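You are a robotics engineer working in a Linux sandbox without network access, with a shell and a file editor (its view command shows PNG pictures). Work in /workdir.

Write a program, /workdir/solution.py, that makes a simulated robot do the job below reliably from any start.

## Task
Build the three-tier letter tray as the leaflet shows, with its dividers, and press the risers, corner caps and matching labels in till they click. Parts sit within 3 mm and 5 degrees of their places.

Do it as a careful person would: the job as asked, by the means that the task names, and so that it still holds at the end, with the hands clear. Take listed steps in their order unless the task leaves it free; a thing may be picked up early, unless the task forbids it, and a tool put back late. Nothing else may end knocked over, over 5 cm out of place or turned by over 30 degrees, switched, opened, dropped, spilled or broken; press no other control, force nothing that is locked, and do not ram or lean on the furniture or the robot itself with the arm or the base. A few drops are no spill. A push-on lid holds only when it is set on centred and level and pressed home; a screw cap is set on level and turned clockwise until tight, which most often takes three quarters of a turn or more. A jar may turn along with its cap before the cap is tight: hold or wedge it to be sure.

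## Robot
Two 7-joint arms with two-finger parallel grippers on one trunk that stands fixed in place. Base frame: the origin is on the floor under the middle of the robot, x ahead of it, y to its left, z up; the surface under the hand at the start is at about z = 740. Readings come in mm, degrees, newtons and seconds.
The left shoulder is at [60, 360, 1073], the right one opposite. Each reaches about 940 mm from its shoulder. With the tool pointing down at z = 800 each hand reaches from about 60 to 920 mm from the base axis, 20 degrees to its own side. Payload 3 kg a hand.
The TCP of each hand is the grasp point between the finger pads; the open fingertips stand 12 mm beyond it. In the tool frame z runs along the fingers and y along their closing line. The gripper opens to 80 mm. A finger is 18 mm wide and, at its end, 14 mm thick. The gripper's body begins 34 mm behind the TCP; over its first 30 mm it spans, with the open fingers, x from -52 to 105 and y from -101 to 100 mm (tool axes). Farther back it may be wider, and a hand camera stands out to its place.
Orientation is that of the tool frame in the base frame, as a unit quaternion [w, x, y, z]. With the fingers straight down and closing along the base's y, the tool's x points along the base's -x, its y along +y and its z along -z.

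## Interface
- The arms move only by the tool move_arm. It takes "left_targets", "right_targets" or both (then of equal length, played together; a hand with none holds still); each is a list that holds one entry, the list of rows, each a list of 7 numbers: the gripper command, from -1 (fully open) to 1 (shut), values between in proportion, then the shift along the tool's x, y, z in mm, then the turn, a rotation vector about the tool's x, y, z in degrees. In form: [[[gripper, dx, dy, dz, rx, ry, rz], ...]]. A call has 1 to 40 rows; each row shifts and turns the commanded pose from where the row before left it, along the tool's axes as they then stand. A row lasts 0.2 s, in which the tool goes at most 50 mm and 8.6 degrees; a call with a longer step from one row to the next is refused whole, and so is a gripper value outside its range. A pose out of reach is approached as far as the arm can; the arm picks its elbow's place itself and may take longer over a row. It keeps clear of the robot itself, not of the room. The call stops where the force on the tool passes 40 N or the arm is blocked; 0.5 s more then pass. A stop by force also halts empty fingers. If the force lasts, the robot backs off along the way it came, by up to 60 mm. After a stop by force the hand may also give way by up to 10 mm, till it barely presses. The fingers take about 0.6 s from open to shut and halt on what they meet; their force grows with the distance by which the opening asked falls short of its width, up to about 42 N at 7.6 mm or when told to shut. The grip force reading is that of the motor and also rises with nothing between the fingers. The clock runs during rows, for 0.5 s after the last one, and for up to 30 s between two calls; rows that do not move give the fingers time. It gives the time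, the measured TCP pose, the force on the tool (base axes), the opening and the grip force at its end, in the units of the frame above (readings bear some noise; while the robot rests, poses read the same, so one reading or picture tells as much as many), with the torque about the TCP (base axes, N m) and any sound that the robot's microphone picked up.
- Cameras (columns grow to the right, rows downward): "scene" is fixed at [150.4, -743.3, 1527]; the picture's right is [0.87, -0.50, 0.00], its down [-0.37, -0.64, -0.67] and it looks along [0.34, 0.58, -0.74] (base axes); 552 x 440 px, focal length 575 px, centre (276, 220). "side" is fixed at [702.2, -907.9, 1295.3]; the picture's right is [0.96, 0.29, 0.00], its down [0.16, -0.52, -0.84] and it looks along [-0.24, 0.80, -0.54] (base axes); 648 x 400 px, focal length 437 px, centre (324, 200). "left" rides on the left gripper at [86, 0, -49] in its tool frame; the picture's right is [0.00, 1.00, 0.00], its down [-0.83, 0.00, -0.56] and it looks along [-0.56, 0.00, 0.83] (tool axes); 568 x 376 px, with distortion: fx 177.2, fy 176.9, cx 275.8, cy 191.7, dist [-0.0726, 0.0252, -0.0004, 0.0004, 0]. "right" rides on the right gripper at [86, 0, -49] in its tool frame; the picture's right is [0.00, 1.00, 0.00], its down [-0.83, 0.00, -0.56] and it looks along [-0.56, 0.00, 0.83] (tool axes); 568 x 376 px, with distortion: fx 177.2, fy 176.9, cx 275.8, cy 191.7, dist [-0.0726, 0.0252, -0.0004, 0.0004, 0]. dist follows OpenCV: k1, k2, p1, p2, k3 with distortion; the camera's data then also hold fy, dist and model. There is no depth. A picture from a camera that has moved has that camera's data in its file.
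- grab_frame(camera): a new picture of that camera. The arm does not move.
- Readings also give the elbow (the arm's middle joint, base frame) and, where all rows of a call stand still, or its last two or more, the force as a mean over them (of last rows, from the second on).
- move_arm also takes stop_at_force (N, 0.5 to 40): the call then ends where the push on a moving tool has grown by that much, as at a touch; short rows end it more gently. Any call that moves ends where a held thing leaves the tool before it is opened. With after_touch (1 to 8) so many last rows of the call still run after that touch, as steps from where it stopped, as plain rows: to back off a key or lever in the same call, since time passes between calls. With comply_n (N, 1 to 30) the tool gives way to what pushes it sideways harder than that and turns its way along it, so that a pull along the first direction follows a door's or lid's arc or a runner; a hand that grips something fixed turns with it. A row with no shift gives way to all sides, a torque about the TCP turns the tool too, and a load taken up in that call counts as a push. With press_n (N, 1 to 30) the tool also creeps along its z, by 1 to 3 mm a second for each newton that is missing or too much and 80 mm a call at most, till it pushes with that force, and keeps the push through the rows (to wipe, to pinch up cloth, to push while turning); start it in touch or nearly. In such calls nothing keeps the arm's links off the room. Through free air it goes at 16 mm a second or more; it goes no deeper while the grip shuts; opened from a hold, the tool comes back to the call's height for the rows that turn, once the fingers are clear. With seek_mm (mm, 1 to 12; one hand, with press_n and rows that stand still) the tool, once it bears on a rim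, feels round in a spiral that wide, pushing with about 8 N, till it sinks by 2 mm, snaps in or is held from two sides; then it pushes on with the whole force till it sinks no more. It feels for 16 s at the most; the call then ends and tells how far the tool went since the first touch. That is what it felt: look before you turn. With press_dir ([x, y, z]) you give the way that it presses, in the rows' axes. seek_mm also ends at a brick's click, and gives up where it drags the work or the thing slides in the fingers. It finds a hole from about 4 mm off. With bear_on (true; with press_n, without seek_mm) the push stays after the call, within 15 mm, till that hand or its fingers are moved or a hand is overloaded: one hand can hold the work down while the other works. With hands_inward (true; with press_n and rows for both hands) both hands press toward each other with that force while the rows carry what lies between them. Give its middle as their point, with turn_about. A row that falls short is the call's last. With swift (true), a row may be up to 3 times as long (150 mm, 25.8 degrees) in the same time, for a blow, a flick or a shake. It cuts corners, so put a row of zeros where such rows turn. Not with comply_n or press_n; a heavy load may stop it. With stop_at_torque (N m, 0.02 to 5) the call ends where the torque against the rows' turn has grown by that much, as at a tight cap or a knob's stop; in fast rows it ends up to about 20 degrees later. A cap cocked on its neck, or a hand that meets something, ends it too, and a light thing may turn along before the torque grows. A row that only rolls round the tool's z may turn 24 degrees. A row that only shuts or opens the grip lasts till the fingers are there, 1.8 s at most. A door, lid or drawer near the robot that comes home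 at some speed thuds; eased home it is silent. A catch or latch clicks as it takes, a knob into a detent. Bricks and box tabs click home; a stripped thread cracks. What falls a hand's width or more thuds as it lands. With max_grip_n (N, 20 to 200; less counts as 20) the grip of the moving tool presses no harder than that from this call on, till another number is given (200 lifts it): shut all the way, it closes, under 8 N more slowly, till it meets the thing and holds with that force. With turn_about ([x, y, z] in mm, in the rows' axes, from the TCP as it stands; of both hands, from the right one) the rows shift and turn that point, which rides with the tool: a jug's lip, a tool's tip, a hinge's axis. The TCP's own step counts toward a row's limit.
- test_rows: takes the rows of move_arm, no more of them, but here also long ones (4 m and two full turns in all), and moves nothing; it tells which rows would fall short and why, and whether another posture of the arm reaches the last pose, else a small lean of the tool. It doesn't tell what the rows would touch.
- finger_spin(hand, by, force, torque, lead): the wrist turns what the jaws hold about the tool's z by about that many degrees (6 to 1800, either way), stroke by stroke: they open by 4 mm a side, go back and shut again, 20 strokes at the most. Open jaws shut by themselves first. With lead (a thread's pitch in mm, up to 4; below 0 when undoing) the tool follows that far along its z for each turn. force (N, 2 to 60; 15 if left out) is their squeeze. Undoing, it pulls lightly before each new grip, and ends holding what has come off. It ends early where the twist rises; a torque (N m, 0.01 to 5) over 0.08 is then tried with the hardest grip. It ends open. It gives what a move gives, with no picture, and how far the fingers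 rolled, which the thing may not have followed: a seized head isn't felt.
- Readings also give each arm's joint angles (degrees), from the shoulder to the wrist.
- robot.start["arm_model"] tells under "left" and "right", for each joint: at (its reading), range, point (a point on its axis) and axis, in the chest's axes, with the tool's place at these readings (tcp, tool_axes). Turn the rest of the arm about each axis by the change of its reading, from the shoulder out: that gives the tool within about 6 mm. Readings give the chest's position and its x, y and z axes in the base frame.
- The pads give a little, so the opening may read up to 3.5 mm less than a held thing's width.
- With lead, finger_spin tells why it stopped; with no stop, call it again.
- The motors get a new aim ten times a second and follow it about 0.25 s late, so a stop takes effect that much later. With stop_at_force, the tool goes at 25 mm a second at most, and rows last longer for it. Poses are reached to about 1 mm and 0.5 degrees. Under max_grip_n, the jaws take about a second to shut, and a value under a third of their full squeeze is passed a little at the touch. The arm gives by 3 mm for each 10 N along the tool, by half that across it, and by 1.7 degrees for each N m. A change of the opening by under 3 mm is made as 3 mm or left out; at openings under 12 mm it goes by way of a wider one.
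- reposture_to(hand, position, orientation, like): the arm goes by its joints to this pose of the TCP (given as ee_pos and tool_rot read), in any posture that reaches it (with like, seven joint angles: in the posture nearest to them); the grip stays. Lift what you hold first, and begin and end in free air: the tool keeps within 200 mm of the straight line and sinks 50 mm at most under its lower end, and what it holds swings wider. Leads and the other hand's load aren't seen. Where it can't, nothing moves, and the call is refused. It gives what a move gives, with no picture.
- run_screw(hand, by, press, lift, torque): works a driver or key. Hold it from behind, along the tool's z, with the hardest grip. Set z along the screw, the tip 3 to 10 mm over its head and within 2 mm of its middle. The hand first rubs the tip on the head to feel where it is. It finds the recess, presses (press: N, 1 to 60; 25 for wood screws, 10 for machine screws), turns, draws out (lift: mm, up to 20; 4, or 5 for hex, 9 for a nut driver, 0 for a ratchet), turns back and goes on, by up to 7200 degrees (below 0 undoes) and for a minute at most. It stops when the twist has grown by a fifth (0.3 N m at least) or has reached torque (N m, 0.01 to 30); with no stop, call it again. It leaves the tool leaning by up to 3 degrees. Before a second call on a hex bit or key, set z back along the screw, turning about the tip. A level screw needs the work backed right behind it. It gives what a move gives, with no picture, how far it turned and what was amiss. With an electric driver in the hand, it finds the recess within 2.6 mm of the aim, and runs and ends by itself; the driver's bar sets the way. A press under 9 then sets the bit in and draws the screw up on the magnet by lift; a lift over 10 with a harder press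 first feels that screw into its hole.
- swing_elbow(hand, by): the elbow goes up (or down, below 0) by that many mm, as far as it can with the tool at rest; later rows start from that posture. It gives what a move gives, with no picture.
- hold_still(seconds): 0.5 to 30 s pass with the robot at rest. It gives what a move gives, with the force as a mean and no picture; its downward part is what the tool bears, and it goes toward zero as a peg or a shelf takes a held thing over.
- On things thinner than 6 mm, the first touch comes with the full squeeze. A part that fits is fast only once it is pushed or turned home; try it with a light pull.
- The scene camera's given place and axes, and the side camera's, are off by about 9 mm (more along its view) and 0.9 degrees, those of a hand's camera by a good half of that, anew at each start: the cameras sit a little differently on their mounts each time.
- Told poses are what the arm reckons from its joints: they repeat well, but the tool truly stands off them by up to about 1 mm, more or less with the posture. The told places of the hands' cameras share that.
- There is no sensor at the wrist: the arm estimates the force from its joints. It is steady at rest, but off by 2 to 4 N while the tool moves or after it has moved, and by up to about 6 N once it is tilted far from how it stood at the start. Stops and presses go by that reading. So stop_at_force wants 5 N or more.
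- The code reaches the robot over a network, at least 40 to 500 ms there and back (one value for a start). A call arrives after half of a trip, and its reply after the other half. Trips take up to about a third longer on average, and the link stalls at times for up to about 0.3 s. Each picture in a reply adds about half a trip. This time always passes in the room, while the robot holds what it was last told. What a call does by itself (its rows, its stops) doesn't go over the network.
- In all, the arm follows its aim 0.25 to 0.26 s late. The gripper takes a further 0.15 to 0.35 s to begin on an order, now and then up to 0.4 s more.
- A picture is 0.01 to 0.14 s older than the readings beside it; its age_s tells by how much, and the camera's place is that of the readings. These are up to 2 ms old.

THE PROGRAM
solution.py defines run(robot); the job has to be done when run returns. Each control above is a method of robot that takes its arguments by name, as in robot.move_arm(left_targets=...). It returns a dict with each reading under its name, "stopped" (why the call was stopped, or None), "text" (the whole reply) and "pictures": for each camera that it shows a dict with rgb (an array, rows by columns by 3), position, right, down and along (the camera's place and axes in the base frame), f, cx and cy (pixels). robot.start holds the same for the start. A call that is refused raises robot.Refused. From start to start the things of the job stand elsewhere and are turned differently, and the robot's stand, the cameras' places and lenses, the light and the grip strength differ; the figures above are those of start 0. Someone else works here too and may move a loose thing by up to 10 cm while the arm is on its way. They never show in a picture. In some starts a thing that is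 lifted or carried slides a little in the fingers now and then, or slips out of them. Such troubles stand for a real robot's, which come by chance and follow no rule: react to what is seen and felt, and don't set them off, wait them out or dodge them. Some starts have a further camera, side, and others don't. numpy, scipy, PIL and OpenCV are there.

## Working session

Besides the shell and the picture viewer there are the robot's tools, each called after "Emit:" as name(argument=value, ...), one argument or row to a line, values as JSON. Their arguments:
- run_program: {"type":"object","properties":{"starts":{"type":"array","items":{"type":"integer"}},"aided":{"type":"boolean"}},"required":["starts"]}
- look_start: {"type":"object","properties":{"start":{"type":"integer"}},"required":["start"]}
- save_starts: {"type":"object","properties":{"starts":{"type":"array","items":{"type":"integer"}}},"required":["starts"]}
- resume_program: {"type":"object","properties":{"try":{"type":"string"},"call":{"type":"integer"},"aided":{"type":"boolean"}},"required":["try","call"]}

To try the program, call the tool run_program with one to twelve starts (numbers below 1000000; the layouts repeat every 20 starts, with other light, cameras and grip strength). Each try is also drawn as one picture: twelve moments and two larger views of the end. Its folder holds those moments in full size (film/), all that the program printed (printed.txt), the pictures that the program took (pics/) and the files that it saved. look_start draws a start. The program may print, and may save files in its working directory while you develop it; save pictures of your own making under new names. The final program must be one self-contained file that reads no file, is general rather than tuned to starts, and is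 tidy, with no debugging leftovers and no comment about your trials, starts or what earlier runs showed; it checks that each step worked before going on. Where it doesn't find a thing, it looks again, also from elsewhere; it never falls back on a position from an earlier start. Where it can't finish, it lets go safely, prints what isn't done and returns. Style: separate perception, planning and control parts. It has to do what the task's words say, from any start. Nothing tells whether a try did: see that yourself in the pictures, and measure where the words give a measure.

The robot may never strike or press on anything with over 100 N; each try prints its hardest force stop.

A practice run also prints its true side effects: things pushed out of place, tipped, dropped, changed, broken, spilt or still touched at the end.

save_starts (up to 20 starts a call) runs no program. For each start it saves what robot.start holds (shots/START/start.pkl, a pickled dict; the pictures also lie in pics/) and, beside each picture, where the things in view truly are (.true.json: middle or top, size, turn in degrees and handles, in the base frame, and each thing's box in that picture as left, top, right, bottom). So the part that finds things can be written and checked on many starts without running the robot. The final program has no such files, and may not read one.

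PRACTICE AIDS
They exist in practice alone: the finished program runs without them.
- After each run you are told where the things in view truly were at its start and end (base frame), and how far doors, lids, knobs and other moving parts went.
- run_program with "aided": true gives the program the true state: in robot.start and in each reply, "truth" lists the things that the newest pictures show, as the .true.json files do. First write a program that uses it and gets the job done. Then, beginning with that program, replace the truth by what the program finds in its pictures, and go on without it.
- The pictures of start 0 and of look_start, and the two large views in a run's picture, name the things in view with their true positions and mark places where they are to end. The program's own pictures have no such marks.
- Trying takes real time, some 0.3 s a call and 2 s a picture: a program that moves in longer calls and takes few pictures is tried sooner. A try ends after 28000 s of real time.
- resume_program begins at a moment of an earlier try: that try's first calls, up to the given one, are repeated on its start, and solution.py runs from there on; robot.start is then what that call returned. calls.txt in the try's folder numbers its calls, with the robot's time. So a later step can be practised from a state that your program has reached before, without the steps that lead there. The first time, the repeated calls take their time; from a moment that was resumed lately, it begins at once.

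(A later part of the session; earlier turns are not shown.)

```bash
cd /workdir && cat src/00_head.py src/10_geometry.py
```

```text
"""Build the three-tier letter tray in the order of its leaflet.

Lengths are in mm, angles in degrees, forces in newtons. A pose is a 4x4 matrix.

  geometry    poses, and the shapes of the parts and of the hand
  perception  finds the parts in the hand cameras' pictures and fits their edges
  planning    chooses grasps and routes that keep the hand clear of everything
  control     moves the arms and feels for contact
  job         the leaflet's steps, each checked before the next
"""
import collections
import contextlib
import copy
import functools
import itertools

import cv2
import numpy as np
from scipy.ndimage import maximum_filter
from scipy.optimize import minimize
from scipy.spatial import ConvexHull
from scipy.spatial.transform import Rotation


class Trouble(Exception):
    """A step did not go as it should have."""


class OutOfReach(Trouble):
    """An arm could not follow its rows."""


class Lost(Exception):
    """The job cannot go on."""


# ======================================================================== geometry

UP = np.array([0.0, 0.0, 1.0])
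SELF = np.eye(4)
TABLE_Z = 740.0


def pose(xyz=(0, 0, 0), yaw=0.0):
    c, s = np.cos(np.radians(yaw)), np.sin(np.radians(yaw))
    return np.array([[c, -s, 0, xyz[0]], [s, c, 0, xyz[1]], [0, 0, 1, xyz[2]], [0, 0, 0, 1]])


def pitched(angle):
    return twist([0, 0, 0, 0, angle, 0])


def twist(vector):
    """The pose with this shift (first three) and rotation vector (last three)."""
    matrix = np.eye(4)
    matrix[:3, :3] = Rotation.from_rotvec(np.asarray(vector[3:6], float), degrees=True).as_matrix()
    matrix[:3, 3] = vector[:3]
    return matrix


def untwist(matrix):
    return np.r_[matrix[:3, 3], Rotation.from_matrix(matrix[:3, :3]).as_rotvec(degrees=True)]


def inv(matrix):
    result = np.eye(4)
    result[:3, :3] = matrix[:3, :3].T
    result[:3, 3] = -matrix[:3, :3].T @ matrix[:3, 3]
    return result


def apply(matrix, points):
    return np.asarray(points, float) @ matrix[:3, :3].T + matrix[:3, 3]


def shifted(matrix, offset):
    return pose(offset) @ matrix


def raised(matrix, height):
    return shifted(matrix, height * UP)


def nudged(matrix, vector):
    """Shift a pose and turn it about its own origin, both in the outer axes."""
    result = matrix.copy()
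    result[:3, :3] = twist(vector)[:3, :3] @ matrix[:3, :3]
    result[:3, 3] += vector[:3]
    return result


def difference(a, b):
    """The vector that nudges pose b onto pose a."""
    turn = Rotation.from_matrix(a[:3, :3] @ b[:3, :3].T).as_rotvec(degrees=True)
    return np.r_[a[:3, 3] - b[:3, 3], turn]


def wrap(angle):
    return (angle + 180.0) % 360.0 - 180.0


def yaw_of(matrix):
    return np.degrees(np.arctan2(matrix[1, 0], matrix[0, 0]))


def at_height(matrix, z):
    return raised(matrix, z - matrix[2, 3])


def tilt_of(matrix):
    return np.degrees(np.arccos(np.clip(matrix[2, 2], -1, 1)))


def levelled(matrix, z):
    return pose((*matrix[:2, 3], z), yaw_of(matrix))


def tool_pose(xyz, yaw=0.0, pitch=0.0):
    """A tool that points down. At yaw 0 its camera is on the robot's side; pitch raises the camera."""
    return pose(xyz, yaw) @ pitched(pitch + 180)


def heading(tool):
    """The yaw that a tool would have if it were tipped straight down."""
    return np.degrees(np.arctan2(-tool[1, 0] - tool[0, 1], tool[1, 1] - tool[0, 0]))


def lean(tool):
    """The rotation vector by which a tool is tipped from pointing straight down."""
    axis = np.array([tool[1, 2], -tool[0, 2], 0.0])
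    return axis / (norm(axis) + 1e-9) * np.degrees(np.arctan2(norm(axis), -tool[2, 2]))


def norm(vectors):
    return np.linalg.norm(vectors, axis=-1)


class Edges:
    """Sample points on edges, with their tangents.

    dark points to the side known to be darker (or is zero), twin leads to a close parallel
    edge (or is zero), and weight says how far the edge is to be trusted.
    """

    FIELDS = ("point", "tangent", "dark", "twin", "weight")

    def __init__(self, point, tangent, dark=(0, 0, 0), twin=(0, 0, 0), weight=1.0):
        self.point = np.asarray(point, float).reshape(-1, 3)
        self.tangent, self.dark, self.twin = (
            np.broadcast_to(np.asarray(v, float), self.point.shape) for v in (tangent, dark, twin))
        self.weight = np.broadcast_to(np.asarray(weight, float), len(self.point))

    @staticmethod
    def join(parts):
        return Edges(*(np.concatenate([getattr(p, name) for p in parts]) for name in Edges.FIELDS))

    @staticmethod
    def line(a, b, step=1.5, **kind):
        a, b = np.array(a, float), np.array(b, float)
        count = max(2, int(norm(b - a) / step))
        return Edges(a + (b - a) * ((np.arange(count) + 0.5) / count)[:, None], (b - a) / count, **kind)

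    @staticmethod
    def ring(centre, radius, span=(0, 360), hole=False, step=1.0, **kind):
        arc = np.radians(span[1] - span[0])
        count = max(2, int(np.ceil(arc * radius / step)))
        angle = np.radians(span[0]) + arc * (np.arange(count) + 0.5) / count
        out = np.c_[np.cos(angle), np.sin(angle), np.zeros(count)]
        return Edges(np.array(centre) + radius * out, np.cross(UP, out) * arc * radius / count,
                     dark=-out * hole, **kind)

    def moved(self, matrix):
        turn = matrix[:3, :3].T
        return Edges(apply(matrix, self.point), self.tangent @ turn, self.dark @ turn,
                     self.twin @ turn, self.weight)

    def only(self, keep):
        return Edges(*(getattr(self, name)[keep] for name in Edges.FIELDS))


class Shape:
    """A rigid thing made of boxes and upright cones, with the edges that show in a picture."""

    def __init__(self, boxes=(), cones=(), edges=()):
        self.boxes = np.sort(np.array(boxes, float).reshape(-1, 3, 2), axis=2)   # per axis: from, to
        self.cones = np.array(cones, float).reshape(-1, 6)                        # x, y, z0, z1, r0, r1
        self.edges = Edges.join(edges) if edges else None
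        self.wires, self.skin = self._surface()
        self.hull = self.wires[ConvexHull(self.wires).vertices]
        self.low, self.high = self.hull.min(0), self.hull.max(0)
        self.middle = (self.low + self.high) / 2

    def _surface(self, step=5.0):
        """Points along the creases and round sides, and points spread over the whole surface."""
        wires, faces = [], []
        for box in self.boxes:
            axes = [np.linspace(lo, hi, 2 + int((hi - lo) / step)) for lo, hi in box]
            grid = np.stack(np.meshgrid(*axes, indexing="ij"), -1).reshape(-1, 3)
            on_face = (grid[:, :, None] == box).any(2)
            on_grid = (np.round(grid / step) % 3 == 0).any(1)
            wires.append(grid[on_face.sum(1) >= 2])
            faces.append(grid[(on_face.sum(1) == 1) & on_grid])
        for x, y, z0, z1, r0, r1 in self.cones:
            for share in np.linspace(0, 1, 2 + int((z1 - z0) / step)):
                radius = r0 + share * (r1 - r0)
                wires.append(Edges.ring((x, y, z0 + share * (z1 - z0)), radius, step=min(step, radius)).point)
        return np.vstack(wires), np.vstack(wires + faces)

    def edges_from(self, eye):
        return self.edges

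    def hides(self, eye, points, margin):
        """Which points this shape, grown by margin, hides from the eye."""
        way = points - eye
        hidden = np.zeros(len(points), bool)
        with np.errstate(all="ignore"):
            for box in self.boxes:
                t0, t1 = (box[:, 0] - margin - eye) / way, (box[:, 1] + margin - eye) / way
                enter, leave = np.minimum(t0, t1).max(1), np.maximum(t0, t1).min(1)
                hidden |= (enter < leave) & (enter < 1) & (leave > 0)
            for x, y, z0, z1, r0, r1 in self.cones:
                offset, radius = eye[:2] - (x, y), min(r0, r1) + margin
                a, b = (way[:, :2] ** 2).sum(1), way[:, :2] @ offset
                root = np.sqrt(b * b - a * (offset @ offset - radius ** 2))
                t0, t1 = (z0 - margin - eye[2]) / way[:, 2], (z1 + margin - eye[2]) / way[:, 2]
                enter = np.maximum((-b - root) / a, np.minimum(t0, t1))
                leave = np.minimum((-b + root) / a, np.maximum(t0, t1))
                hidden |= (enter < leave) & (enter < 1) & (leave > 0)
        return hidden

    def distance(self, points):
        """How far the nearest of the points is from this shape; below zero if it is inside."""
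        gaps = [np.maximum(self.boxes[:, :, :1] - points.T, points.T - self.boxes[:, :, 1:])]
        for x, y, z0, z1, r0, r1 in self.cones:
            across = np.hypot(points[:, 0] - x, points[:, 1] - y) - max(r0, r1)
            gaps.append([[across, z0 - points[:, 2], points[:, 2] - z1]])
        gaps = np.concatenate(gaps)
        return (np.sqrt((np.maximum(gaps, 0) ** 2).sum(1)) + np.minimum(gaps.max(1), 0)).min(initial=np.inf)


class Turned(Shape):
    """A part that is round about its z axis. Its profile lists (z, radius) from the bottom up."""

    def __init__(self, *profile):
        super().__init__(cones=[(0, 0, z0, z1, r0, r1) for (z0, r0), (z1, r1) in zip(profile, profile[1:]) if z1 > z0])
        self.profile = np.array([(profile[0][0], 0), *profile, (profile[-1][0], 0)], float)

    def edges_from(self, eye):
        """Its outline as seen from this point, and its sharp rims."""
        (z, r), (dz, dr) = self.profile.T, np.diff(self.profile, axis=0).T
        toward = np.degrees(np.arctan2(eye[1], eye[0]))
        limit = (dz * r[:-1] + dr * (eye[2] - z[:-1])) / (dz * norm(eye[:2]) + 1e-9)
        facing = np.degrees(np.arccos(np.clip(limit, -1, 1)))        # how far round each face is seen
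        bends = np.diff(np.degrees(np.arctan2(dz, dr)))
        parts = []
        for k, side in itertools.product(range(len(dz)), (-1, 1)):
            if 0 < facing[k] < 180:
                out = pose(yaw=toward + side * facing[k])[:3, 0]
                parts.append(Edges.line(r[k] * out + z[k] * UP, r[k + 1] * out + z[k + 1] * UP, 1.0, weight=0.7))
            if k and bends[k - 1] > 0:
                least, most = sorted(facing[k - 1:k + 1])
                span = toward + side * np.array([least * (bends[k - 1] < 60), most])
                if abs(span[1] - span[0]) > 3:
                    parts.append(Edges.ring(z[k] * UP, r[k], sorted(span), step=0.7))
        return Edges.join(parts)


def outline(xs, ys, z, inside_dark=False, trim=1.0, step=1.5, **kind):
    """The four edges of a level rectangle."""
    edges = []
    for sign, x, y in zip((1, -1), xs, ys):
        edges.append(Edges.line((x, ys[0] + trim, z), (x, ys[1] - trim, z), min(step, 1.0),
                                dark=(sign * inside_dark, 0, 0), **kind))
        edges.append(Edges.line((xs[0] + trim, y, z), (xs[1] - trim, y, z), step,
                                dark=(0, sign * inside_dark, 0), **kind))
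    return edges


def strip(a, b, across, **kind):
    """Both edges of a narrow face whose middle runs from a to b."""
    half = np.array(across, float) / 2
    return [Edges.line(a + s * half, b + s * half, twin=-2 * s * half, **kind) for s in (-1, 1)]


# A tray's origin is under the middle of its floor, and its label pocket is at -y.
TRAY_HEIGHT, TRAY_FLOOR, TEAL_FEET = 30.0, 2.5, 2.0
WALL_X, WALL_Y, WALL = 79.6, 109.3, 2.7
CORNERS = [(-88.0, -98.0), (88.0, -98.0), (-88.0, 98.0), (88.0, 98.0)]
POCKET_Y, POCKET_TOP, POCKET_FLOOR = -115.6, 13.8, 6.0
SLOT_YS, SLOT_FLOOR, RIB_TOP = (-30.1, 39.9), 3.8, 27.0
RISER_PIN, RISER_BODY, RISER_TOP = 8.0, 42.0, 53.8
CAP_PIN, CAP_HEAD = 7.5, 11.5
LABEL_SIZE, DIVIDER_SIZE = (48.0, 5.0, 28.0), (155.0, 3.0, 38.0)
RACK_SIZE, RACK_ROW, RACK_DEPTH = (330.0, 90.0, 14.0), 27.0, 8.0
RACK_HOLES, RACK_LABELS, RACK_DIVIDER = (-125.0, -75.0, -25.0, 25.0, 75.0, 125.0), (-128.0, -49.0), 78.0
LEAFLET_SIZE, LEAFLET_LEAN = (425.0, 300.0), 30.0


def tray_shape(ribbed=False):
    top, half = TRAY_HEIGHT, WALL / 2
    width, length = WALL_X + half, WALL_Y + half
    boxes = [[(-width, width), (-length, length), (0, TRAY_FLOOR)],
             [(-width, width), (WALL_Y - half, length), (0, top)],
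             [(-width, width), (-length - 1, half - WALL_Y), (0, POCKET_TOP)],
             [(-29, 29), (-122, -length), (0, POCKET_TOP)]]
    edges = outline((-24.4, 24.4), (POCKET_Y - 2.8, POCKET_Y + 2.8), POCKET_TOP, inside_dark=True)
    edges += strip((-76, WALL_Y, top), (76, WALL_Y, top), (0, WALL, 0), step=4, weight=0.4)
    edges.append(Edges.line((-26, -121.1, POCKET_TOP), (26, -121.1, POCKET_TOP), 3, weight=0.4))
    for s in (-1, 1):
        edges += strip((s * 31, -WALL_Y, POCKET_TOP), (s * 76, -WALL_Y, POCKET_TOP), (0, WALL, 0), step=4, weight=0.4)
        boxes.append([(s * (WALL_X - half), s * width), (-length, length), (0, top)])
        edges += strip((s * WALL_X, -88, top), (s * WALL_X, 88, top), (WALL, 0, 0), step=4, weight=0.4)
        for y, side in itertools.product(SLOT_YS * ribbed, (-1, 1)):
            boxes.append([(s * 72.3, s * WALL_X), (y + side * 2.1, y + side * 4.65), (0, RIB_TOP)])
            edges += strip((s * 73, y + side * 3.4, RIB_TOP), (s * 77.5, y + side * 3.4, RIB_TOP), (0, 2.5, 0), step=0.5)
    for x, y in CORNERS:
        outward = 0 if x > 0 else 180
        edges.append(Edges.ring((x, y, top), 4.05, hole=True, step=0.8))
        edges.append(Edges.ring((x, y, top), 9.0, (outward - 120, outward + 120)))
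    return Shape(boxes, [(x, y, 0, top, 9, 9) for x, y in CORNERS], edges)


def plate_shape(size, panel=()):
    """A label or divider standing on its lower edge, with its length along x. panel is drawn on both faces."""
    x, y, top = size[0] / 2, size[1] / 2, size[2]
    edges = [edge.moved(twist([0, s * y, 0, 90, 0, 0])) for edge in panel for s in (-1, 1)]
    for z in (0, top):
        edges += strip((1 - x, 0, z), (x - 1, 0, z), (0, 2 * y, 0))
        edges += [Edges.line((s * x, 0.5 - y, z), (s * x, y - 0.5, z), step=0.5) for s in (-1, 1)]
    for s in (-1, 1):
        edges += strip((s * x, 0, 1), (s * x, 0, top - 1), (0, 2 * y, 0), step=1.0)
    return Shape([[(-x, x), (-y, y), (0, top)]], edges=edges)


def rack_shape():
    """The dark block that the small parts stand in; its origin is in the middle of its top."""
    x, y = RACK_SIZE[0] / 2, RACK_SIZE[1] / 2
    edges = outline((-x, x), (-y, y), 0, step=3) + outline((-x, x), (-y, y), -RACK_SIZE[2], True, step=3, weight=0.5)
    return Shape([[(-x, x), (-y, y), (-RACK_SIZE[2], 0)]], edges=edges)


def leaflet_shape():
    """The board on its stand, with z up the board from the middle of its lower edge and x into it."""
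    y, top = LEAFLET_SIZE[0] / 2, LEAFLET_SIZE[1]
    edges = [Edges.line((0, -y, 1), (0, y, 1), 5, dark=(0, 0, -1))]
    edges += [Edges.line((0, s * y, 0), (0, s * y, top), 5, dark=(0, s, 0)) for s in (-1, 1)]
    return Shape([[(0, 40), (-y, y), (0, top)]], edges=edges)


# The hand, in the tool's frame.
PAD_X, PAD_TOP, PAD_TIP, PAD_THICKNESS, FINGER_TIP = 9.64, -4.5, 9.7, 9.2, 12.0
PINCH = pose((0, 0, 4))         # what a part turns about between the pads
PALM = Shape([[(-24, 24), (-101, 101), (-112, -34)]])
HAND = Shape([PALM.boxes[0], [(-52, -24), (-17, 17), (-81, -42)], [(66, 113), (-22, 22), (-85, -36)],
              [(24, 75), (-6, 6), (-98, -64)], [(0, 68), (0, 90), (-160, -110)]], [(0, 0, -300, -108, 46, 46)])
WRIST = Shape([[(-46, 140), (-60, 50), (-295, -155)], [(55, 121), (0, 132), (-262, -153)],     # x is toward the shoulder
               [(33, 143), (0, 132), (-250, -166)]])


@functools.lru_cache(maxsize=None)
def fingers(opening):
    """Both fingers at this opening. Their edges are those of the pads."""
    boxes, edges = [], []
    for s in (-1, 1):
        for x, (y0, y1), zs in ((9.6, (0, 14.5), (-6, FINGER_TIP)), (10, (8, 20), (-13, -6)),
                                (11, (12, 26), (-22, -13)), (12, (10, 26.5), (-34, -22))):
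            boxes.append([(-x, x), (s * (opening / 2 + y0), s * (opening / 2 + y1)), zs])
        inner, outer = s * (opening / 2 + 1.5), s * (opening / 2 + PAD_THICKNESS)
        edges += [Edges.line((PAD_X, inner, PAD_TIP), (PAD_X, outer - s, PAD_TIP), 0.7, dark=(0, 0, -1)),
                  Edges.line((-PAD_X, inner, PAD_TOP), (-PAD_X, outer - s, PAD_TOP), 0.7, dark=(1, 0, 0)),
                  Edges.line((PAD_X, outer, PAD_TOP + 1), (PAD_X, outer, PAD_TIP - 1), 1.0, dark=(0, -s, 0)),
                  Edges.line((PAD_X - 2, outer, PAD_TOP), (1 - PAD_X, outer, PAD_TOP), 1.5, dark=(0, -s, 0))]
    return Shape(boxes, edges=edges)


TRAY, RIBBED_TRAY = tray_shape(), tray_shape(ribbed=True)
RACK, LEAFLET = rack_shape(), leaflet_shape()
TABLE_EDGE = Shape([[(0, 2), (-600, 600), (-4, -2)]], edges=[Edges.line((0, -600, 0), (0, 600, 0))])
HOLE = Shape(cones=[(0, 0, -RACK_DEPTH, -1, 4, 4)], edges=[Edges.ring((0, 0, 0), 4.1, hole=True, step=0.8)])
# A riser's or a cap's origin is in the middle of the shoulder over its lower pin.
RISER = Turned((-RISER_PIN, 2.8), (2 - RISER_PIN, 3.9), (0, 3.9), (0, 7), (RISER_BODY, 7), (RISER_BODY, 3.7),
               (RISER_TOP - 5, 3.7), (RISER_TOP, 1.5))
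CAP = Turned((-CAP_PIN, 2.7), (1.5 - CAP_PIN, 3.55), (0, 3.55), (0, 9), (CAP_HEAD - 2.5, 9), (CAP_HEAD - 0.7, 8.3),
             (CAP_HEAD, 6.5))
CAP_RESTS = (0, 50, 90, 180)            # its tilt on its pin, on pin and rim, on its side, on its head
LABEL = plate_shape(LABEL_SIZE, outline((-20.3, 20.3), (10.5, 24.9), 0, weight=0.4))
DIVIDER = plate_shape(DIVIDER_SIZE)
TRAYS = (TRAY, RIBBED_TRAY)


def lowest(shape, where):
    return apply(where, shape.hull)[:, 2].min()


def mismatch(shape, a, b):
    """How far a shape at one pose stands out from the same shape at another."""
    offsets = np.abs(apply(inv(b) @ a, shape.hull) - shape.middle) - (shape.high - shape.middle)
    return norm(np.maximum(offsets, 0)).max()


def resting(shape, turned, xy, floor):
    """The pose of a shape that is turned like this, has its middle over xy and touches the height floor."""
    where = shifted(turned, (*(xy - apply(turned, shape.middle)[:2]), 0))
    return raised(where, floor - lowest(shape, where))


class Thing:
    """Something on the table. Its pose is kept relative to whatever it stands in or is held by."""

    def __init__(self, name, shape, local, parent=None):
        self.name, self.shape, self.local, self.parent = name, shape, local, parent
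        self.fitted = False             # it is in its place in the letter tray
        self.sure = True                # it has not moved since it was last seen
        self.row = None                 # of a rack: the y of its holes

    @property
    def pose(self):
        return self.local if self.parent is None else self.parent.pose @ self.local

    @pose.setter
    def pose(self, value):
        self.local = value if self.parent is None else inv(self.parent.pose) @ value

    @property
    def middle(self):
        return apply(self.pose, self.shape.middle)

    @property
    def root(self):
        return self.parent.root if isinstance(self.parent, Thing) else self

    def attach(self, parent, local=None):
        world = self.pose
        self.parent = parent
        if local is None:
            self.pose = world
        else:
            self.local = local
```

```bash
cd /workdir && cat src/60_job.py | head -420
```

```text
# ============================================================================= job

ATTEMPTS, MOST_BUMPS = 12, 4
# How far each part goes down from first touching its seat, and how hard it is pressed till it clicks.
SINKS = {RISER: RISER_PIN, CAP: CAP_PIN, LABEL: POCKET_TOP - POCKET_FLOOR, DIVIDER: TRAY_HEIGHT - SLOT_FLOOR,
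         TRAY: RISER_TOP - RISER_BODY, RIBBED_TRAY: RISER_TOP - RISER_BODY}
PRESSES = {RISER: (21, 25, 29), CAP: (12, 18, 24), LABEL: (18, 23, 28)}
# Where to try next, along the tool's x and y, when a part lands beside its hole.
PECKS = [(0, 0), (0, 0), (0.7, 0), (-0.7, 0), (0, 0.6), (0, -0.6), (1.4, 0), (-1.4, 0),
         (0.7, 0.8), (-0.7, -0.8), (0.7, -0.8), (-0.7, 0.8), (2.3, 0), (-2.3, 0)]


class Job:
    def __init__(self, robot):
        self.scene = Scene()
        self.body = Body(robot, self.scene)
        self.lookout = Lookout(self.body)
        self.steps = list(STEPS)

    # ------------------------------------------------------------ taking and letting go

    def choose(self, part, plans):
        """The first of the plans that the arms can follow."""
        for arm in self.body.arms.values():
            self.body.stand_aside(arm)
        return next((plan for plan in itertools.islice(plans, 15) if self.body.can_do(part, plan)), None)

    def close_on(self, arm, part, hold):
        """Shut the jaws on a part, which they centre and square between them."""
        arm.grip(0)
        if abs(arm.opening - hold.width) > hold.slack:
            arm.grip(hold.opening)
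            part.sure = False
            raise Trouble(f"the fingers missed the {part.name}")
        off = untwist(inv(arm.tool) @ part.pose @ hold.tool)
        part.attach(arm, twist(off * (1, 0, 1, 0, 1, 0)) @ inv(hold.tool))
        arm.hold, arm.level = hold, hold.tool if hold.from_top else arm.tool

    def steady(self, arm, cap):
        """Stop a cap that spins on the spot by pinching it for a moment."""
        head = apply(cap.pose, (0, 0, 5))
        pinch = tool_pose((*head[:2], self.scene.floor_under(head) + 3 + FINGER_TIP), heading(arm.tool))
        if np.isfinite(Obstacles(self.scene.apart_from(cap)).cost(arm.side, pinch, 34)):
            arm.asked_opening, cap.sure = 34, False
            arm.move(raised(pinch, 25))
            arm.settle_at(pinch, 1.0)
            for opening in (0, 22, 34):
                arm.grip(opening)
            arm.move(raised(pinch, 25), step=8.0)

    def reach_for(self, part, plan):
        """Bring the open fingers round a part as planned; give that arm."""
        arm, planned = self.body.arms[plan.side], part.pose @ plan.hold.tool
        arm.asked_opening = plan.hold.opening
        self.body.travel(arm, raised(planned, 60 if part.shape in TRAYS else 25))
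        if not self.lookout.confirm(arm, part):
            raise Trouble(f"the {part.name} is not where it was")
        moved = difference(part.pose @ plan.hold.tool, planned)
        if part.shape is CAP and norm(moved[3:]) > 15:
            self.steady(arm, part)
        if norm(moved[:3]) > 10 or norm(moved[3:]) > 15:
            raise Trouble(f"the {part.name} has moved")
        arm.settle_at(part.pose @ plan.hold.tool, 0.5)
        return arm

    def pick(self, part, plan):
        arm = self.reach_for(part, plan)
        if part.shape in (LABEL, DIVIDER) and not plan.hold.from_top and arm.touch(4):
            arm.ease_off(0.2)
        self.close_on(arm, part, plan.hold)
        arm.move(raised(arm.tool, 12), step=4.0)
        return arm

    def hand_over(self, giver, part, plan):
        """Turn a part up and pass it to the other hand; give that arm."""
        taker = self.body.arms[OPPOSITE[giver.side]]
        self.body.travel(giver, plan.goal @ inv(part.local))
        if not refit_held(self.scene, part, giver.look()):
            raise Trouble(f"the {part.name} is awry in the fingers")
        taker.asked_opening = plan.second.opening
        grasp = part.pose @ plan.second.tool
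        self.body.travel(taker, backed_off(grasp, 150))
        taker.move(backed_off(grasp, 20), step=20.0)
        view = taker.look()
        fit, where = fit_in_hand(part, part.pose, view, [(fingers(round(giver.opening)), giver.tool)], (1, 1, 1, 1, 1, 1))
        if fit.score > 0.5:
            part.pose = at_likely_distance(part, where, view)
        grasp = part.pose @ plan.second.tool
        taker.move(backed_off(grasp, 2), step=4.0, stop_at_force=10)
        for distance in (1, 0):
            taker.move(backed_off(grasp, distance))
        self.close_on(taker, part, plan.second)
        giver.grip(plan.hold.opening)
        giver.move(backed_off(giver.tool, 30), step=5.0)
        self.body.stand_aside(giver)
        return taker

    def let_go(self, arm):
        arm.grip(arm.hold.opening)
        arm.move(raised(arm.tool, 30), step=8.0)

    def set_down(self, arm, part, goal):
        self.body.travel(arm, raised(goal @ inv(part.local), 15))
        if arm.touch(25):
            arm.ease_off()
        part.attach(None)
        part.sure = False
        self.let_go(arm)
        if part.shape in SMALL:
            self.lookout.inspect(part)

    # ------------------------------------------------------------ seating

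    def look_at_seat(self, arm, part, tray, seat, height):
        """Hold a part over its seat and see where both are."""
        for _ in range(3):
            tool = raised(tray.pose @ seat, height) @ inv(part.local)
            if part.shape in TRAYS:                 # aside, or it would hide the risers
                tool = tool @ pose((0, 55 * np.sign(part.local[1, 3]), 0))
            elif part.shape is DIVIDER:             # aside, or its end would merge with the wall
                tool = shifted(tool, 16 * pose(yaw=heading(tool))[:3, 0])
            self.body.travel(arm, tool)
            view, before = arm.look(), part.local
            by_ends = part.shape is LABEL and arm.hold.width > LABEL_SIZE[2]      # then it tips without showing how far
            if not refit_held(self.scene, part, view) or by_ends and mismatch(LABEL, before, part.local) > 1.3:
                raise Trouble(f"the {part.name} is awry in the fingers")
            if refit(self.scene, tray, [view], reach=5):
                return
            self.lookout.relocate(tray)
            self.body.free(arm.side)
        raise Trouble(f"the {tray.name} does not show under the {part.name}")

    def insert(self, arm, part, tray, seat):
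        """Bring the held part into a seat of a tray and press it home."""
        held = arm.hold._replace(tool=inv(part.local))
        _, where = best_seating(self.body.obstacles(arm), arm.side, part.shape, held, tray.pose @ seat)
        if where is None:
            raise Trouble(f"there is no way to seat the {part.name}")
        seat, sink = inv(tray.pose) @ where, SINKS[part.shape]

        def tool_at(height):
            return raised(tray.pose @ seat, height) @ inv(part.local)

        for count, peck in enumerate(PECKS):
            self.look_at_seat(arm, part, tray, seat, sink + (15 if count else 32))
            arm.move(tool_at(sink + 14))
            aside = pose(yaw=heading(arm.tool))[:3, :2] @ peck * (3 if part.shape in TRAYS else 1)
            arm.settle_at(shifted(tool_at(sink + 1), aside), 0.25)
            if self.push_home(arm, part, tray.pose @ seat, 12 if count < 6 else 17):
                break
            arm.move(raised(arm.tool, (tool_at(sink + 12) - arm.tool)[2, 3]), step=5.0)
        else:
            raise Trouble(f"the {part.name} does not find its seat")
        part.attach(tray, seat)
        part.fitted = True
        self.let_go(arm)
        view = arm.look()
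        refit(self.scene, tray, [view])
        if not (sits_level(self.scene, part, view) if part.shape in TRAYS
                else arm.clicked or stands_at(self.scene, part.shape, part.pose, [view], 0.33)):
            part.attach(None)
            part.fitted = part.sure = False
            raise Trouble(f"the {part.name} does not sit in its place")

    def push_home(self, arm, part, seat, force):
        """Lower a part that is just over its seat; give whether it went home. Only a part that has sunk is pressed hard."""
        def height():
            return (part.pose - seat)[2, 3]

        arm.clicked, sink = False, SINKS[part.shape]
        if not arm.touch(sink + 7):
            raise Trouble(f"the {part.name} met nothing where its seat should be")
        if part.shape not in PRESSES:
            for _ in range(4):
                before = height()
                arm.press(8)
                if height() < 3 or height() > before - 1.5:
                    break
            return height() < 6
        if height() > 3 and not arm.clicked:
            arm.press(force)
        for force in PRESSES[part.shape]:
            if height() < 3.5 and not arm.clicked:
                arm.press(force)
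        if height() < 2 and not arm.clicked:
            # A part that is right down is not pulled out again, which would lift its tray.
            return refit_held(self.scene, part, arm.look()) and norm((part.pose - seat)[:3, 3]) < 3
        error = height() - (sink - 1.0)
        if height() > 3.5 and abs(error) > 0.7 and not arm.clicked:
            # It rests on the rim, which tells how far from the camera it really is.
            sight = part.pose[:3, 3] - (arm.tool @ arm.mount)[:3, 3]
            part.pose = shifted(part.pose, -np.clip(error, -4, 4) * sight / min(sight[2], -50))
        return arm.clicked

    # ------------------------------------------------------------ the steps

    def shift(self, part, anywhere=False):
        """Move a part to where there is more room; give whether it could be taken at all."""
        plan = self.choose(part, shifting_plans(self.scene, part, self.steps, anywhere))
        if plan:
            self.set_down(self.pick(part, plan), part, plan.goal)
            self.lookout.catch_up(self.steps)
        return plan is not None

    def slide_stack(self, part):
        """Slide the stack off a part that it hems in."""
        base, top = self.scene.stack()[0], self.scene.stack()[-1]
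        plan = self.choose(top, sliding_plans(self.scene, part))
        if plan:
            way = (plan.goal - top.pose)[:3, 3]
            arm = self.reach_for(top, plan)
            arm.hold, start, top.sure, part.sure = plan.hold, arm.tool, False, False
            arm.grip(0)
            try:
                arm.move(shifted(arm.tool, way), step=4.0, stop_at_force=15)
            finally:
                base.pose = shifted(base.pose, (arm.tool - start)[:3, 3] * (1, 1, 0))
                self.let_go(arm)

    def make_room(self):
        """Move the parts that cannot be taken to their seats from where they are, now or when the stack has grown."""
        for part in list(self.scene.things):
            wanted = not part.fitted and any(step.name == part.name for step in self.steps)
            if wanted and part.shape in SMALL and (part.shape is not RISER or part.parent is None):
                if not any(seating_plans(*foreseen(self.scene, part, self.steps))):
                    self.shift(part)

    def fetch(self, seat):
        """Take up a part for the next step; give the arm that holds it ready, and the part."""
        parts = taking_order(self.scene, self.steps)
        for part in parts:
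            plan = self.choose(part, seating_plans(self.scene, part, seat))
            if plan:
                arm = self.pick(part, plan)
                return (self.hand_over(arm, part, plan) if plan.second else arm), part
        if not self.shift(parts[0], anywhere=True):
            self.slide_stack(parts[0])
        raise Trouble(f"no {parts[0].name} could be taken from where it was")

    def clear_hands(self):
        """Bring both hands out of the way, and set down what they still hold."""
        self.body.check_loads()
        for arm in self.lookout.free_arms():
            self.body.stand_aside(arm)
        for arm in self.body.arms.values():
            part = self.body.load(arm)
            if part:
                turned, hold = arm.level @ part.local, arm.hold._replace(tool=inv(part.local))
                _, goal = best_setting_down(self.body.obstacles(arm), arm.side, hold,
                                            itertools.islice(resting_places(self.scene, part, turned), 80))
                if goal is None:
                    self.body.stand_aside(arm)
                    goal = resting(part.shape, part.pose, part.middle[:2], self.scene.floor_under(part.middle))
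                self.set_down(arm, part, goal)
                self.body.stand_aside(arm)

    def do(self, step):
        tray = self.scene[step.tray]
        for _ in range(ATTEMPTS):
            try:
                self.clear_hands()
                self.lookout.catch_up(self.steps)
                self.make_room()
                arm, part = self.fetch(tray.pose @ step.seat)
                return self.insert(arm, part, tray, step.seat)
            except Trouble as trouble:
                print(f"{step.name}: {trouble}")
                if self.body.bumps > MOST_BUMPS:
                    break
        raise Lost(f"the {step.name} could not be fitted")

    def build(self):
        self.lookout.survey()
        while self.steps:
            self.do(self.steps[0])
            self.steps.pop(0)


def run(robot):
    job = Job(robot)
    try:
        job.build()
    except (Trouble, Lost) as trouble:
        print(f"Not finished, because {trouble}. Left to fit:", ", ".join(step.name for step in job.steps))
    for _ in range(2):
        with contextlib.suppress(Trouble, Lost):
            job.clear_hands()
```

```bash
cd /workdir && cat src/20_vision.py
```

```text
# ====================================================================== perception

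NOMINAL_MOUNT = np.array([[0, -0.8268, -0.5625, 86.0], [1, 0, 0, 0], [0, -0.5625, 0.8268, -48.3], [0, 0, 0, 1]])
DIRECTIONS = np.radians(np.arange(8) * 22.5)
# Ways in which an edge may run in space; the level ones come first.
WAYS = np.array([(pose(yaw=yaw) @ pitched(rise))[:3, 0] for rise, step in ((0, 22.5), (30, 30), (60, 60), (90, 360))
                 for yaw in np.arange(0, 360 if rise else 180, step)])
COARSE, FINE = (8, 6, 4, 3, 2, 1.5, 1.5), (3, 2, 1.5, 1.5)


class View:
    """One picture of a hand's camera. mount is where that camera really sits on the tool."""

    def __init__(self, picture, opening, mount=NOMINAL_MOUNT, offset=(0, 0, 0)):
        told = np.eye(4)
        told[:3, :3] = Rotation.from_matrix(np.c_[picture["right"], picture["down"], picture["along"]]).as_matrix()
        told[:3, 3] = np.array(picture["position"]) - offset
        self.tool = told @ inv(NOMINAL_MOUNT)
        self.mount, self.fingers = mount, fingers(round(opening, 1))
        self.image = np.asarray(picture["rgb"], np.float32)
        self.focal = np.array([picture["f"], picture.get("fy", picture["f"])])
        self.centre = np.array([picture["cx"], picture["cy"]]) - 0.5
        self.lens = np.array(picture.get("dist", np.zeros(5)), float)
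        self.blank = np.zeros(self.image.shape[:2], bool)

    @property
    def camera(self):
        return self.tool @ self.mount

    def project(self, points):
        local = apply(inv(self.camera), points)
        depth = np.maximum(local[..., 2], 0.3 * norm(local[..., :2]) + 1e-6)
        x, y = local[..., 0] / depth, local[..., 1] / depth
        k1, k2, p1, p2, k3 = self.lens
        r2 = x * x + y * y
        scale = 1 + r2 * (k1 + r2 * (k2 + r2 * k3))
        return np.stack([x * scale + 2 * p1 * x * y + p2 * (r2 + 2 * x * x),
                         y * scale + p1 * (r2 + 2 * y * y) + 2 * p2 * x * y], -1) * self.focal + self.centre

    def on_level(self, pixels, z):
        """Where the rays of these pixels meet the height z."""
        if not len(pixels):
            return np.zeros((0, 3))
        flat = cv2.undistortPoints(((pixels - self.centre) / self.focal)[:, None], np.eye(3), self.lens)[:, 0]
        rays = np.c_[flat, np.ones(len(flat))] @ self.camera[:3, :3].T
        return self.camera[:3, 3] + rays * (z - self.camera[2, 3]) / np.minimum(rays[:, 2:], -1e-3)

    def sample(self, pixels):
        pixels = pixels.astype(np.float32)
        return cv2.remap(self.image, pixels[..., 0], pixels[..., 1], cv2.INTER_CUBIC, None, cv2.BORDER_REPLICATE)

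    def colours(self, points):
        return self.sample(self.project(points)[None])[0]

    def sees(self, points, blockers=(), hand_margin=0.7):
        """Which points lie in the picture, behind neither the hand nor the (shape, pose, margin) given."""
        pixels, eye = self.project(points), self.camera[:3, 3]
        seen = ((pixels > 3) & (pixels < np.array(self.image.shape[1::-1]) - 4)).all(1)
        seen[seen] = ~self.blank[tuple(np.rint(pixels[seen]).astype(int).T[::-1])]
        for shape, where, margin in [(PALM, self.tool, hand_margin), (self.fingers, self.tool, hand_margin), *blockers]:
            if seen.any():
                back = inv(where)
                seen[seen] = ~shape.hides(apply(back, eye), apply(back, points[seen]), margin)
        return seen

    def edginess(self):
        """For each of eight directions, how clearly an edge runs that way through each pixel (0 to 255)."""
        smooth = cv2.GaussianBlur(self.image, (0, 0), 0.6)
        dx, dy = (cv2.Sobel(smooth, -1, *order, scale=1 / 8) for order in ((1, 0), (0, 1)))
        xx, xy, yy = (dx * dx).sum(2), (dx * dy).sum(2), (dy * dy).sum(2)
        total = xx + yy + max(36.0, 12 * float(np.median(xx + yy)))
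        return np.array([np.clip(255 * ((yy - xx) * np.cos(2 * a) - 2 * xy * np.sin(2 * a)) / total, 0, 255)
                         for a in DIRECTIONS], np.uint8)

    def without(self, placed_shapes):
        """A copy of this view that is blind to the hand and to the edges of these shapes."""
        rows, columns = self.image.shape[:2]
        pixels = np.stack(np.meshgrid(np.arange(2.0, columns, 4), np.arange(2.0, rows, 4)), -1)
        boards = [(shape, where, 5) for shape, where in placed_shapes if shape is LEAFLET]
        hidden = ~self.sees(self.on_level(pixels.reshape(-1, 2), TABLE_Z), boards, hand_margin=1.5)
        blank = cv2.resize(hidden.reshape(pixels.shape[:2]).astype(np.uint8), (columns, rows))
        wires = np.vstack([apply(where, np.r_[shape.wires, shape.edges.point] if shape.edges else shape.wires)
                           for shape, where in placed_shapes])
        wires = wires[self.sees(wires, [(shape, where, -1) for shape, where in placed_shapes])]
        blank[tuple(np.rint(self.project(wires)).astype(int).T[::-1])] = 1
        other = copy.copy(self)
        other.blank = cv2.dilate(blank, np.ones((5, 5))) > 0
        other.edginess = self.edginess * ~other.blank
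        return other

    def edge_grid(self, xs, ys, z, ways=WAYS[:8]):
        """The edginess of a level grid of points, for each of the ways in which an edge might run through them."""
        points = np.stack(np.meshgrid(xs, ys, [z], indexing="ij"), -1)[:, :, 0]
        pixels, sight = self.project(points), points - self.camera[:3, 3]
        along_x, along_y = np.gradient(pixels, axis=(0, 1))
        along_z = (sight[..., :1] * along_x + sight[..., 1:2] * along_y) / np.maximum(-sight[..., 2:], 1)
        size = np.array(self.image.shape[1::-1])
        inside = ((pixels > 1) & (pixels < size - 2)).all(-1)
        grid = np.zeros((len(ways), *inside.shape), np.uint8)
        if inside.any():
            blur = np.ones([1 + 2 * int(np.percentile(norm(along_x[inside]), 80) / 2)] * 2, np.uint8)
            edginess = np.array([cv2.dilate(channel, blur) for channel in self.edginess])
            slopes = np.stack([along_x[inside], along_y[inside], along_z[inside]]).astype(np.float32)
            column, row = np.rint(pixels[inside]).astype(int).T
            grid[:, inside] = edginess[direction_of(np.tensordot(ways.astype(np.float32), slopes, 1)), row, column]
        return grid


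def direction_of(vectors):
    return np.rint(np.arctan2(vectors[..., 1], vectors[..., 0]) / DIRECTIONS[1]).astype(int) % 8


class Match:
    """Model edges compared with a picture: how far across each lies the picture's nearest edge."""

    def __init__(self, view, edges, reach):
        self.point = edges.point
        self.pixel = view.project(edges.point)
        slope = np.stack([view.project(edges.point + 0.05 * axis) - self.pixel for axis in np.eye(3)], -1) / 0.05
        along = np.einsum("nij,nj->ni", slope, edges.tangent)
        length = norm(along) + 1e-9
        self.normal = np.c_[along[:, 1], -along[:, 0]] / length[:, None]
        self.slope = np.einsum("ni,nij->nj", self.normal, slope)
        to_twin = (self.slope * edges.twin).sum(1)
        self.inward = np.sign(to_twin)
        blurred = np.where(norm(edges.twin) > 0, np.clip((np.abs(to_twin) - 1.5) / 2.5, 0.2, 1) ** 2, 1)
        self.share = edges.weight * np.minimum(length, 1.5)
        self.offset, self.contrast = self._search(view, np.sign((self.slope * edges.dark).sum(1)), reach)
        self.weight = self.share * self.contrast ** 2 / (self.contrast ** 2 + 15 ** 2) * (blurred if reach < 3.5 else 1)

    def _search(self, view, dark_side, reach):
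        if not len(self.point):
            return np.zeros(0), np.zeros(0)
        steps = np.arange(-reach - 1.0, reach + 1.01, 0.5)
        line = self.pixel[:, None] + steps[:, None] * self.normal[:, None]
        sideways = self.normal[:, None, ::-1] * (-1, 1)
        profile = sum(view.sample(line + k * sideways) for k in (-0.8, 0, 0.8)) / 3
        change = profile[:, 2:] - profile[:, :-2]
        strength, steps = norm(change), steps[1:-1]
        middle = strength[:, 1:-1]
        peak = (middle >= strength[:, 2:]) & (middle > strength[:, :-2])
        peak &= change[:, 1:-1].sum(2) * dark_side[:, None] <= 0
        merit = peak * np.sqrt(middle) * np.exp(-(steps[1:-1] / reach) ** 2)
        best, rows = merit.argmax(1) + 1, np.arange(len(merit))
        before, at, after = (strength[rows, best + k] for k in (-1, 0, 1))
        offset = steps[best] + 0.25 * (before - after) / np.minimum(before - 2 * at + after, -1e-6)
        found = merit.max(1) > 0
        return offset * found, at * found

    def jacobian(self, frame):
        """Pixels per mm and per degree of the model's motion, along and about the axes of frame."""
        slope = self.slope @ frame[:3, :3]
        return np.c_[slope, np.radians(np.cross(apply(inv(frame), self.point), slope))]

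    @property
    def agreeing(self):
        return (self.share * (np.abs(self.offset) < 0.7) * np.clip(self.contrast / 8 - 0.5, 0, 1)).sum()


def solve_robustly(jacobian, offset, weight, reach, drift, spread):
    """The step that best explains the offsets, given how far each unknown has drifted and may spread."""
    step, prior = np.zeros(len(spread)), 1 / np.asarray(spread, float) ** 2
    for _ in range(6):
        trust = weight / (1 + ((offset - jacobian @ step) / (0.3 * reach)) ** 2) / 0.5 ** 2
        information = jacobian.T @ (jacobian * trust[:, None]) + np.diag(prior)
        step = np.linalg.solve(information, jacobian.T @ (trust * offset) - prior * drift)
    return step


def own_edges(view, shape, where):
    """The edges of a shape that face a camera."""
    eye = apply(inv(where), view.camera[:3, 3])
    edges = shape.edges_from(eye)
    return edges.only(~shape.hides(eye, edges.point, -0.3)).moved(where)


def visible_edges(view, group, others):
    """The edges of the (shape, pose) pairs in group that neither they nor the others hide."""
    eye = view.camera[:3, 3]
    edges = Edges.join([shape.edges_from(apply(inv(where), eye)).moved(where) for shape, where in group])
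    blockers = [(s, p, -0.3) for s, p in group] + [(s, p, 1.2) for s, p in others]
    return edges.only(view.sees(edges.point, blockers))


def match_group(view, group, others, reach):
    return Match(view, visible_edges(view, group, others), reach)


def match_pads(view, reach):
    return Match(view, view.fingers.edges.moved(view.tool), reach)


class Fit:
    """The pose at which a rigid group of shapes best agrees with some views.

    members are (shape, pose in the group); spread is how far the guess may be off, along and
    about its own axes. Narrow faces may all look a little too wide or too thin, which is a
    seventh unknown. score is the share of the visible edges that the pictures confirm.
    """

    def __init__(self, members, guess, views, spread, reaches=FINE, others=()):
        self.pose = guess
        for reach in reaches:
            group = [(shape, self.pose @ local) for shape, local in members]
            matches = [match_group(view, group, others, reach) for view in views]
            self.pose = self.pose @ twist(solve_robustly(
                np.vstack([np.c_[m.jacobian(self.pose), m.inward] for m in matches]),
                np.concatenate([m.offset for m in matches]), np.concatenate([m.weight for m in matches]),
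                reach, np.r_[untwist(inv(guess) @ self.pose), 0], np.r_[spread, 0.3]))
        self.support = sum(m.agreeing for m in matches)
        self.score = self.support / max(sum(m.share.sum() for m in matches), 1.0)
        self.merit = self.score * self.support / (self.support + 20)


def sweep(templates, guess, reach, turn, cell, count):
    """Slide and turn level edges over the table; give the poses at which the pictures show them best.

    templates are (edges as they lie at guess, the views to look in).
    """
    steps = np.ceil(np.broadcast_to(reach, 2) / cell).astype(int)
    radius = max(norm(edges.point[:, :2] - guess[:2, 3]).max(initial=cell) for edges, _ in templates)
    yaws = np.linspace(-turn, turn, 1 + 2 * int(np.ceil(np.radians(turn) * radius / cell)))
    scores = np.zeros((len(yaws), *(2 * steps + 1)), np.float32)
    for edges, views in templates:
        heights = np.rint(edges.point[:, 2] / (3 * cell))
        for height in np.unique(heights):
            layer = edges.only(heights == height)
            turned = [layer.moved(nudged(guess, [0, 0, 0, 0, 0, yaw]) @ inv(guess)) for yaw in yaws]
            cells = np.rint((np.array([t.point[:, :2] for t in turned]) - guess[:2, 3]) / cell).astype(int)
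            low, high = cells.min((0, 1)), cells.max((0, 1))
            xs, ys = (guess[k, 3] + cell * np.arange(low[k] - steps[k], high[k] + steps[k] + 1) for k in (0, 1))
            grid = np.max([view.edge_grid(xs, ys, layer.point[:, 2].mean()) for view in views], axis=0)
            windows = np.lib.stride_tricks.sliding_window_view(grid, scores.shape[1:], axis=(1, 2))
            for score, t, (i, j) in zip(scores, turned, np.moveaxis(cells - low, 2, 1)):
                score += np.einsum("n,nij->ij", layer.weight.astype(np.float32), windows[direction_of(t.tangent), i, j])
    return [nudged(guess, [*((peak[1:] - steps) * cell), 0, 0, 0, yaws[peak[0]]])
            for peak in highest_peaks(scores, count)]


def tumble(shape, turns, views, middle, reach, heights, cell, count):
    """The poses at which the views best show a shape that is turned in one of these ways.

    Its middle is within reach of the given one, and its lowest point is between the two heights.
    """
    steps = np.ceil(np.r_[np.broadcast_to(reach, 2), np.ptp(heights) / 2] / cell).astype(int)
    poses = [resting(shape, turn, middle[:2], np.mean(heights)) for turn in turns]
    templates = []
    for where in poses:
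        edges = Edges.join([shape.edges_from(apply(inv(where), view.camera[:3, 3])) for view in views[:2]])
        length = np.cumsum(norm(edges.tangent) * edges.weight)
        templates.append(edges.only(np.searchsorted(length, (np.arange(64) + 0.5) / 64 * length[-1])).moved(where))
    cells = np.rint(np.array([edges.point for edges in templates]) / cell).astype(int)
    low, high = cells.min((0, 1)), cells.max((0, 1))
    xs, ys, zs = (cell * np.arange(low[k] - steps[k], high[k] + steps[k] + 1) for k in range(3))
    volume = np.array([np.sort([view.edge_grid(xs, ys, z, WAYS) for view in views], axis=0)[-3:].sum(0, np.uint16)
                       for z in zs]).transpose(1, 2, 3, 0).copy()
    windows = np.lib.stride_tricks.sliding_window_view(volume, 2 * steps + 1, axis=(1, 2, 3))
    (best, which), by_turn = np.zeros((2, *windows.shape[4:]), int), []
    for index, (edges, (i, j, k)) in enumerate(zip(templates, np.moveaxis(cells - low, 2, 1))):
        score = windows[np.abs(edges.tangent @ WAYS.T).argmax(1), i, j, k].sum(0, np.uint16)
        by_turn.append((score.max(), index, np.unravel_index(score.argmax(), score.shape)))
        which[score > best] = index
        best = np.maximum(best, score)
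    by_place = [(which[tuple(peak)], peak) for peak in highest_peaks(best, count)]
    found = []
    for index, peak in by_place + [entry[1:] for entry in sorted(by_turn, reverse=True)]:
        where = shifted(poses[index], (peak - steps) * cell)
        if len(found) < 2 * count and all(mismatch(shape, where, other) > 3 * cell for other in found):
            found.append(where)
    return found


def best_shifts(sightings, reach, cell, count=1):
    """The shifts at which the pictures show some edges best.

    sightings are (view, edges, frame); shifts and their reach go along the axes of each frame.
    """
    axes = [cell * np.arange(-np.ceil(r / cell), np.ceil(r / cell) + 1) for r in reach]
    shifts = np.stack(np.meshgrid(*axes, indexing="ij"), -1)
    scores = np.zeros(shifts.shape[:3])
    for view, edges, frame in sightings:
        edginess = np.array([cv2.blur(cv2.dilate(channel, np.ones((3, 3))), (3, 3)) for channel in view.edginess])
        directions = direction_of(view.project(edges.point + 0.1 * edges.tangent) - view.project(edges.point))
        for point, direction, weight in zip(edges.point, directions, edges.weight):
            pixels = np.rint(view.project(point + shifts @ frame[:3, :3].T)).astype(int)
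            column, row = np.moveaxis(np.clip(pixels, 0, np.array(edginess.shape[:0:-1]) - 1), -1, 0)
            scores += weight * edginess[direction, row, column]
    return shifts[tuple(highest_peaks(scores, count).T)]


def highest_peaks(scores, count):
    peaks = np.argwhere(scores == maximum_filter(scores, 5, mode="nearest"))
    return peaks[np.argsort(-scores[tuple(peaks.T)])[:count]]


def level_edges(edges, most):
    """At most so many of the edges that run level."""
    level = np.flatnonzero(np.abs(edges.tangent[:, 2]) < 0.2 * norm(edges.tangent))
    return edges.only(level[::1 + len(level) // most])


def locate(members, guess, views, reach, turn, spread, others=()):
    """The best fit of a group that stands within reach mm and turn degrees of the guess."""
    group = [(shape, guess @ local) for shape, local in members]
    templates = [(level_edges(visible_edges(view, group, others), 200), [view]) for view in views]
    distance = min(norm(view.camera[:3, 3] - e.point).min(initial=400) for (e, _), view in zip(templates, views))
    cell = max(distance / 130, reach / 12)
    unmoved = Fit(members, guess, views, spread, FINE, others)
    moved = max((Fit(members, g, views, spread, FINE, others) for g in sweep(templates, guess, reach, turn, cell, 4)),
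                key=lambda fit: fit.merit)
    return moved if moved.merit > 1.08 * unmoved.merit else unmoved


def find_mount(views):
    """Where a camera roughly sits on its tool, from how its finger pads show."""
    pads = [(v, v.fingers.edges.only(slice(None, None, 3)).moved(v.tool), v.tool) for v in views]
    shift = best_shifts(pads, (21, 18, 21), 1.5)[0]
    for view in views:
        view.mount = shifted(view.mount, -shift)
    return calibrate(views, [])


def calibrate(views, sightings):
    """Where a camera sits on its tool, from its own finger pads and from trays seen from several sides.

    sightings are (tray, its views). The trays' poses are refined along with the camera's.
    """
    guesses = [tray.pose for tray, _ in sightings]
    told = [view.tool for view in views]
    correction = views[0].mount @ inv(NOMINAL_MOUNT)
    count = 6 * (1 + len(sightings) + len(views))
    spread = np.r_[[5, 5, 5, 1, 1, 1], [20, 20, 3, 0.1, 0.1, 5] * len(sightings), ([0.3] * 3 + [0.06] * 3) * len(views)]
    for reach in (5, 4, 3, 2, 2, 1.5, 1.5, 1.5):
        blocks = []
        for view in views:
            match = match_pads(view, min(reach, 3))
            blocks.append((match, {0: -match.jacobian(view.tool)}))
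        for index, (tray, tray_views) in enumerate(sightings):
            for view in tray_views:
                match = match_group(view, [(tray.shape, tray.pose)], (), reach)
                moved = -match.jacobian(view.tool)
                blocks.append((match, {0: moved, 1 + index: match.jacobian(tray.pose),
                                       1 + len(sightings) + views.index(view): moved}))
        rows = []
        for match, columns in blocks:
            rows.append(np.zeros((len(match.offset), count)))
            for index, block in columns.items():
                rows[-1][:, 6 * index:6 * index + 6] = block
        drift = np.concatenate([untwist(correction)]
                               + [untwist(inv(g) @ tray.pose) for g, (tray, _) in zip(guesses, sightings)]
                               + [untwist(inv(t) @ view.tool) for t, view in zip(told, views)])
        step = solve_robustly(np.vstack(rows), np.concatenate([m.offset for m, _ in blocks]),
                              np.concatenate([m.weight for m, _ in blocks]), reach, drift, spread)
        steps = [twist(s) for s in step.reshape(-1, 6)]
        correction = steps[0] @ correction
        for (tray, _), move in zip(sightings, steps[1:]):
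            tray.pose = tray.pose @ move
        for view, move in zip(views, steps[1 + len(sightings):]):
            view.tool, view.mount = view.tool @ move, correction @ NOMINAL_MOUNT
    pads = [match_pads(view, 1.5) for view in views]
    return correction @ NOMINAL_MOUNT, sum(m.agreeing for m in pads) / sum(m.share.sum() for m in pads)
```

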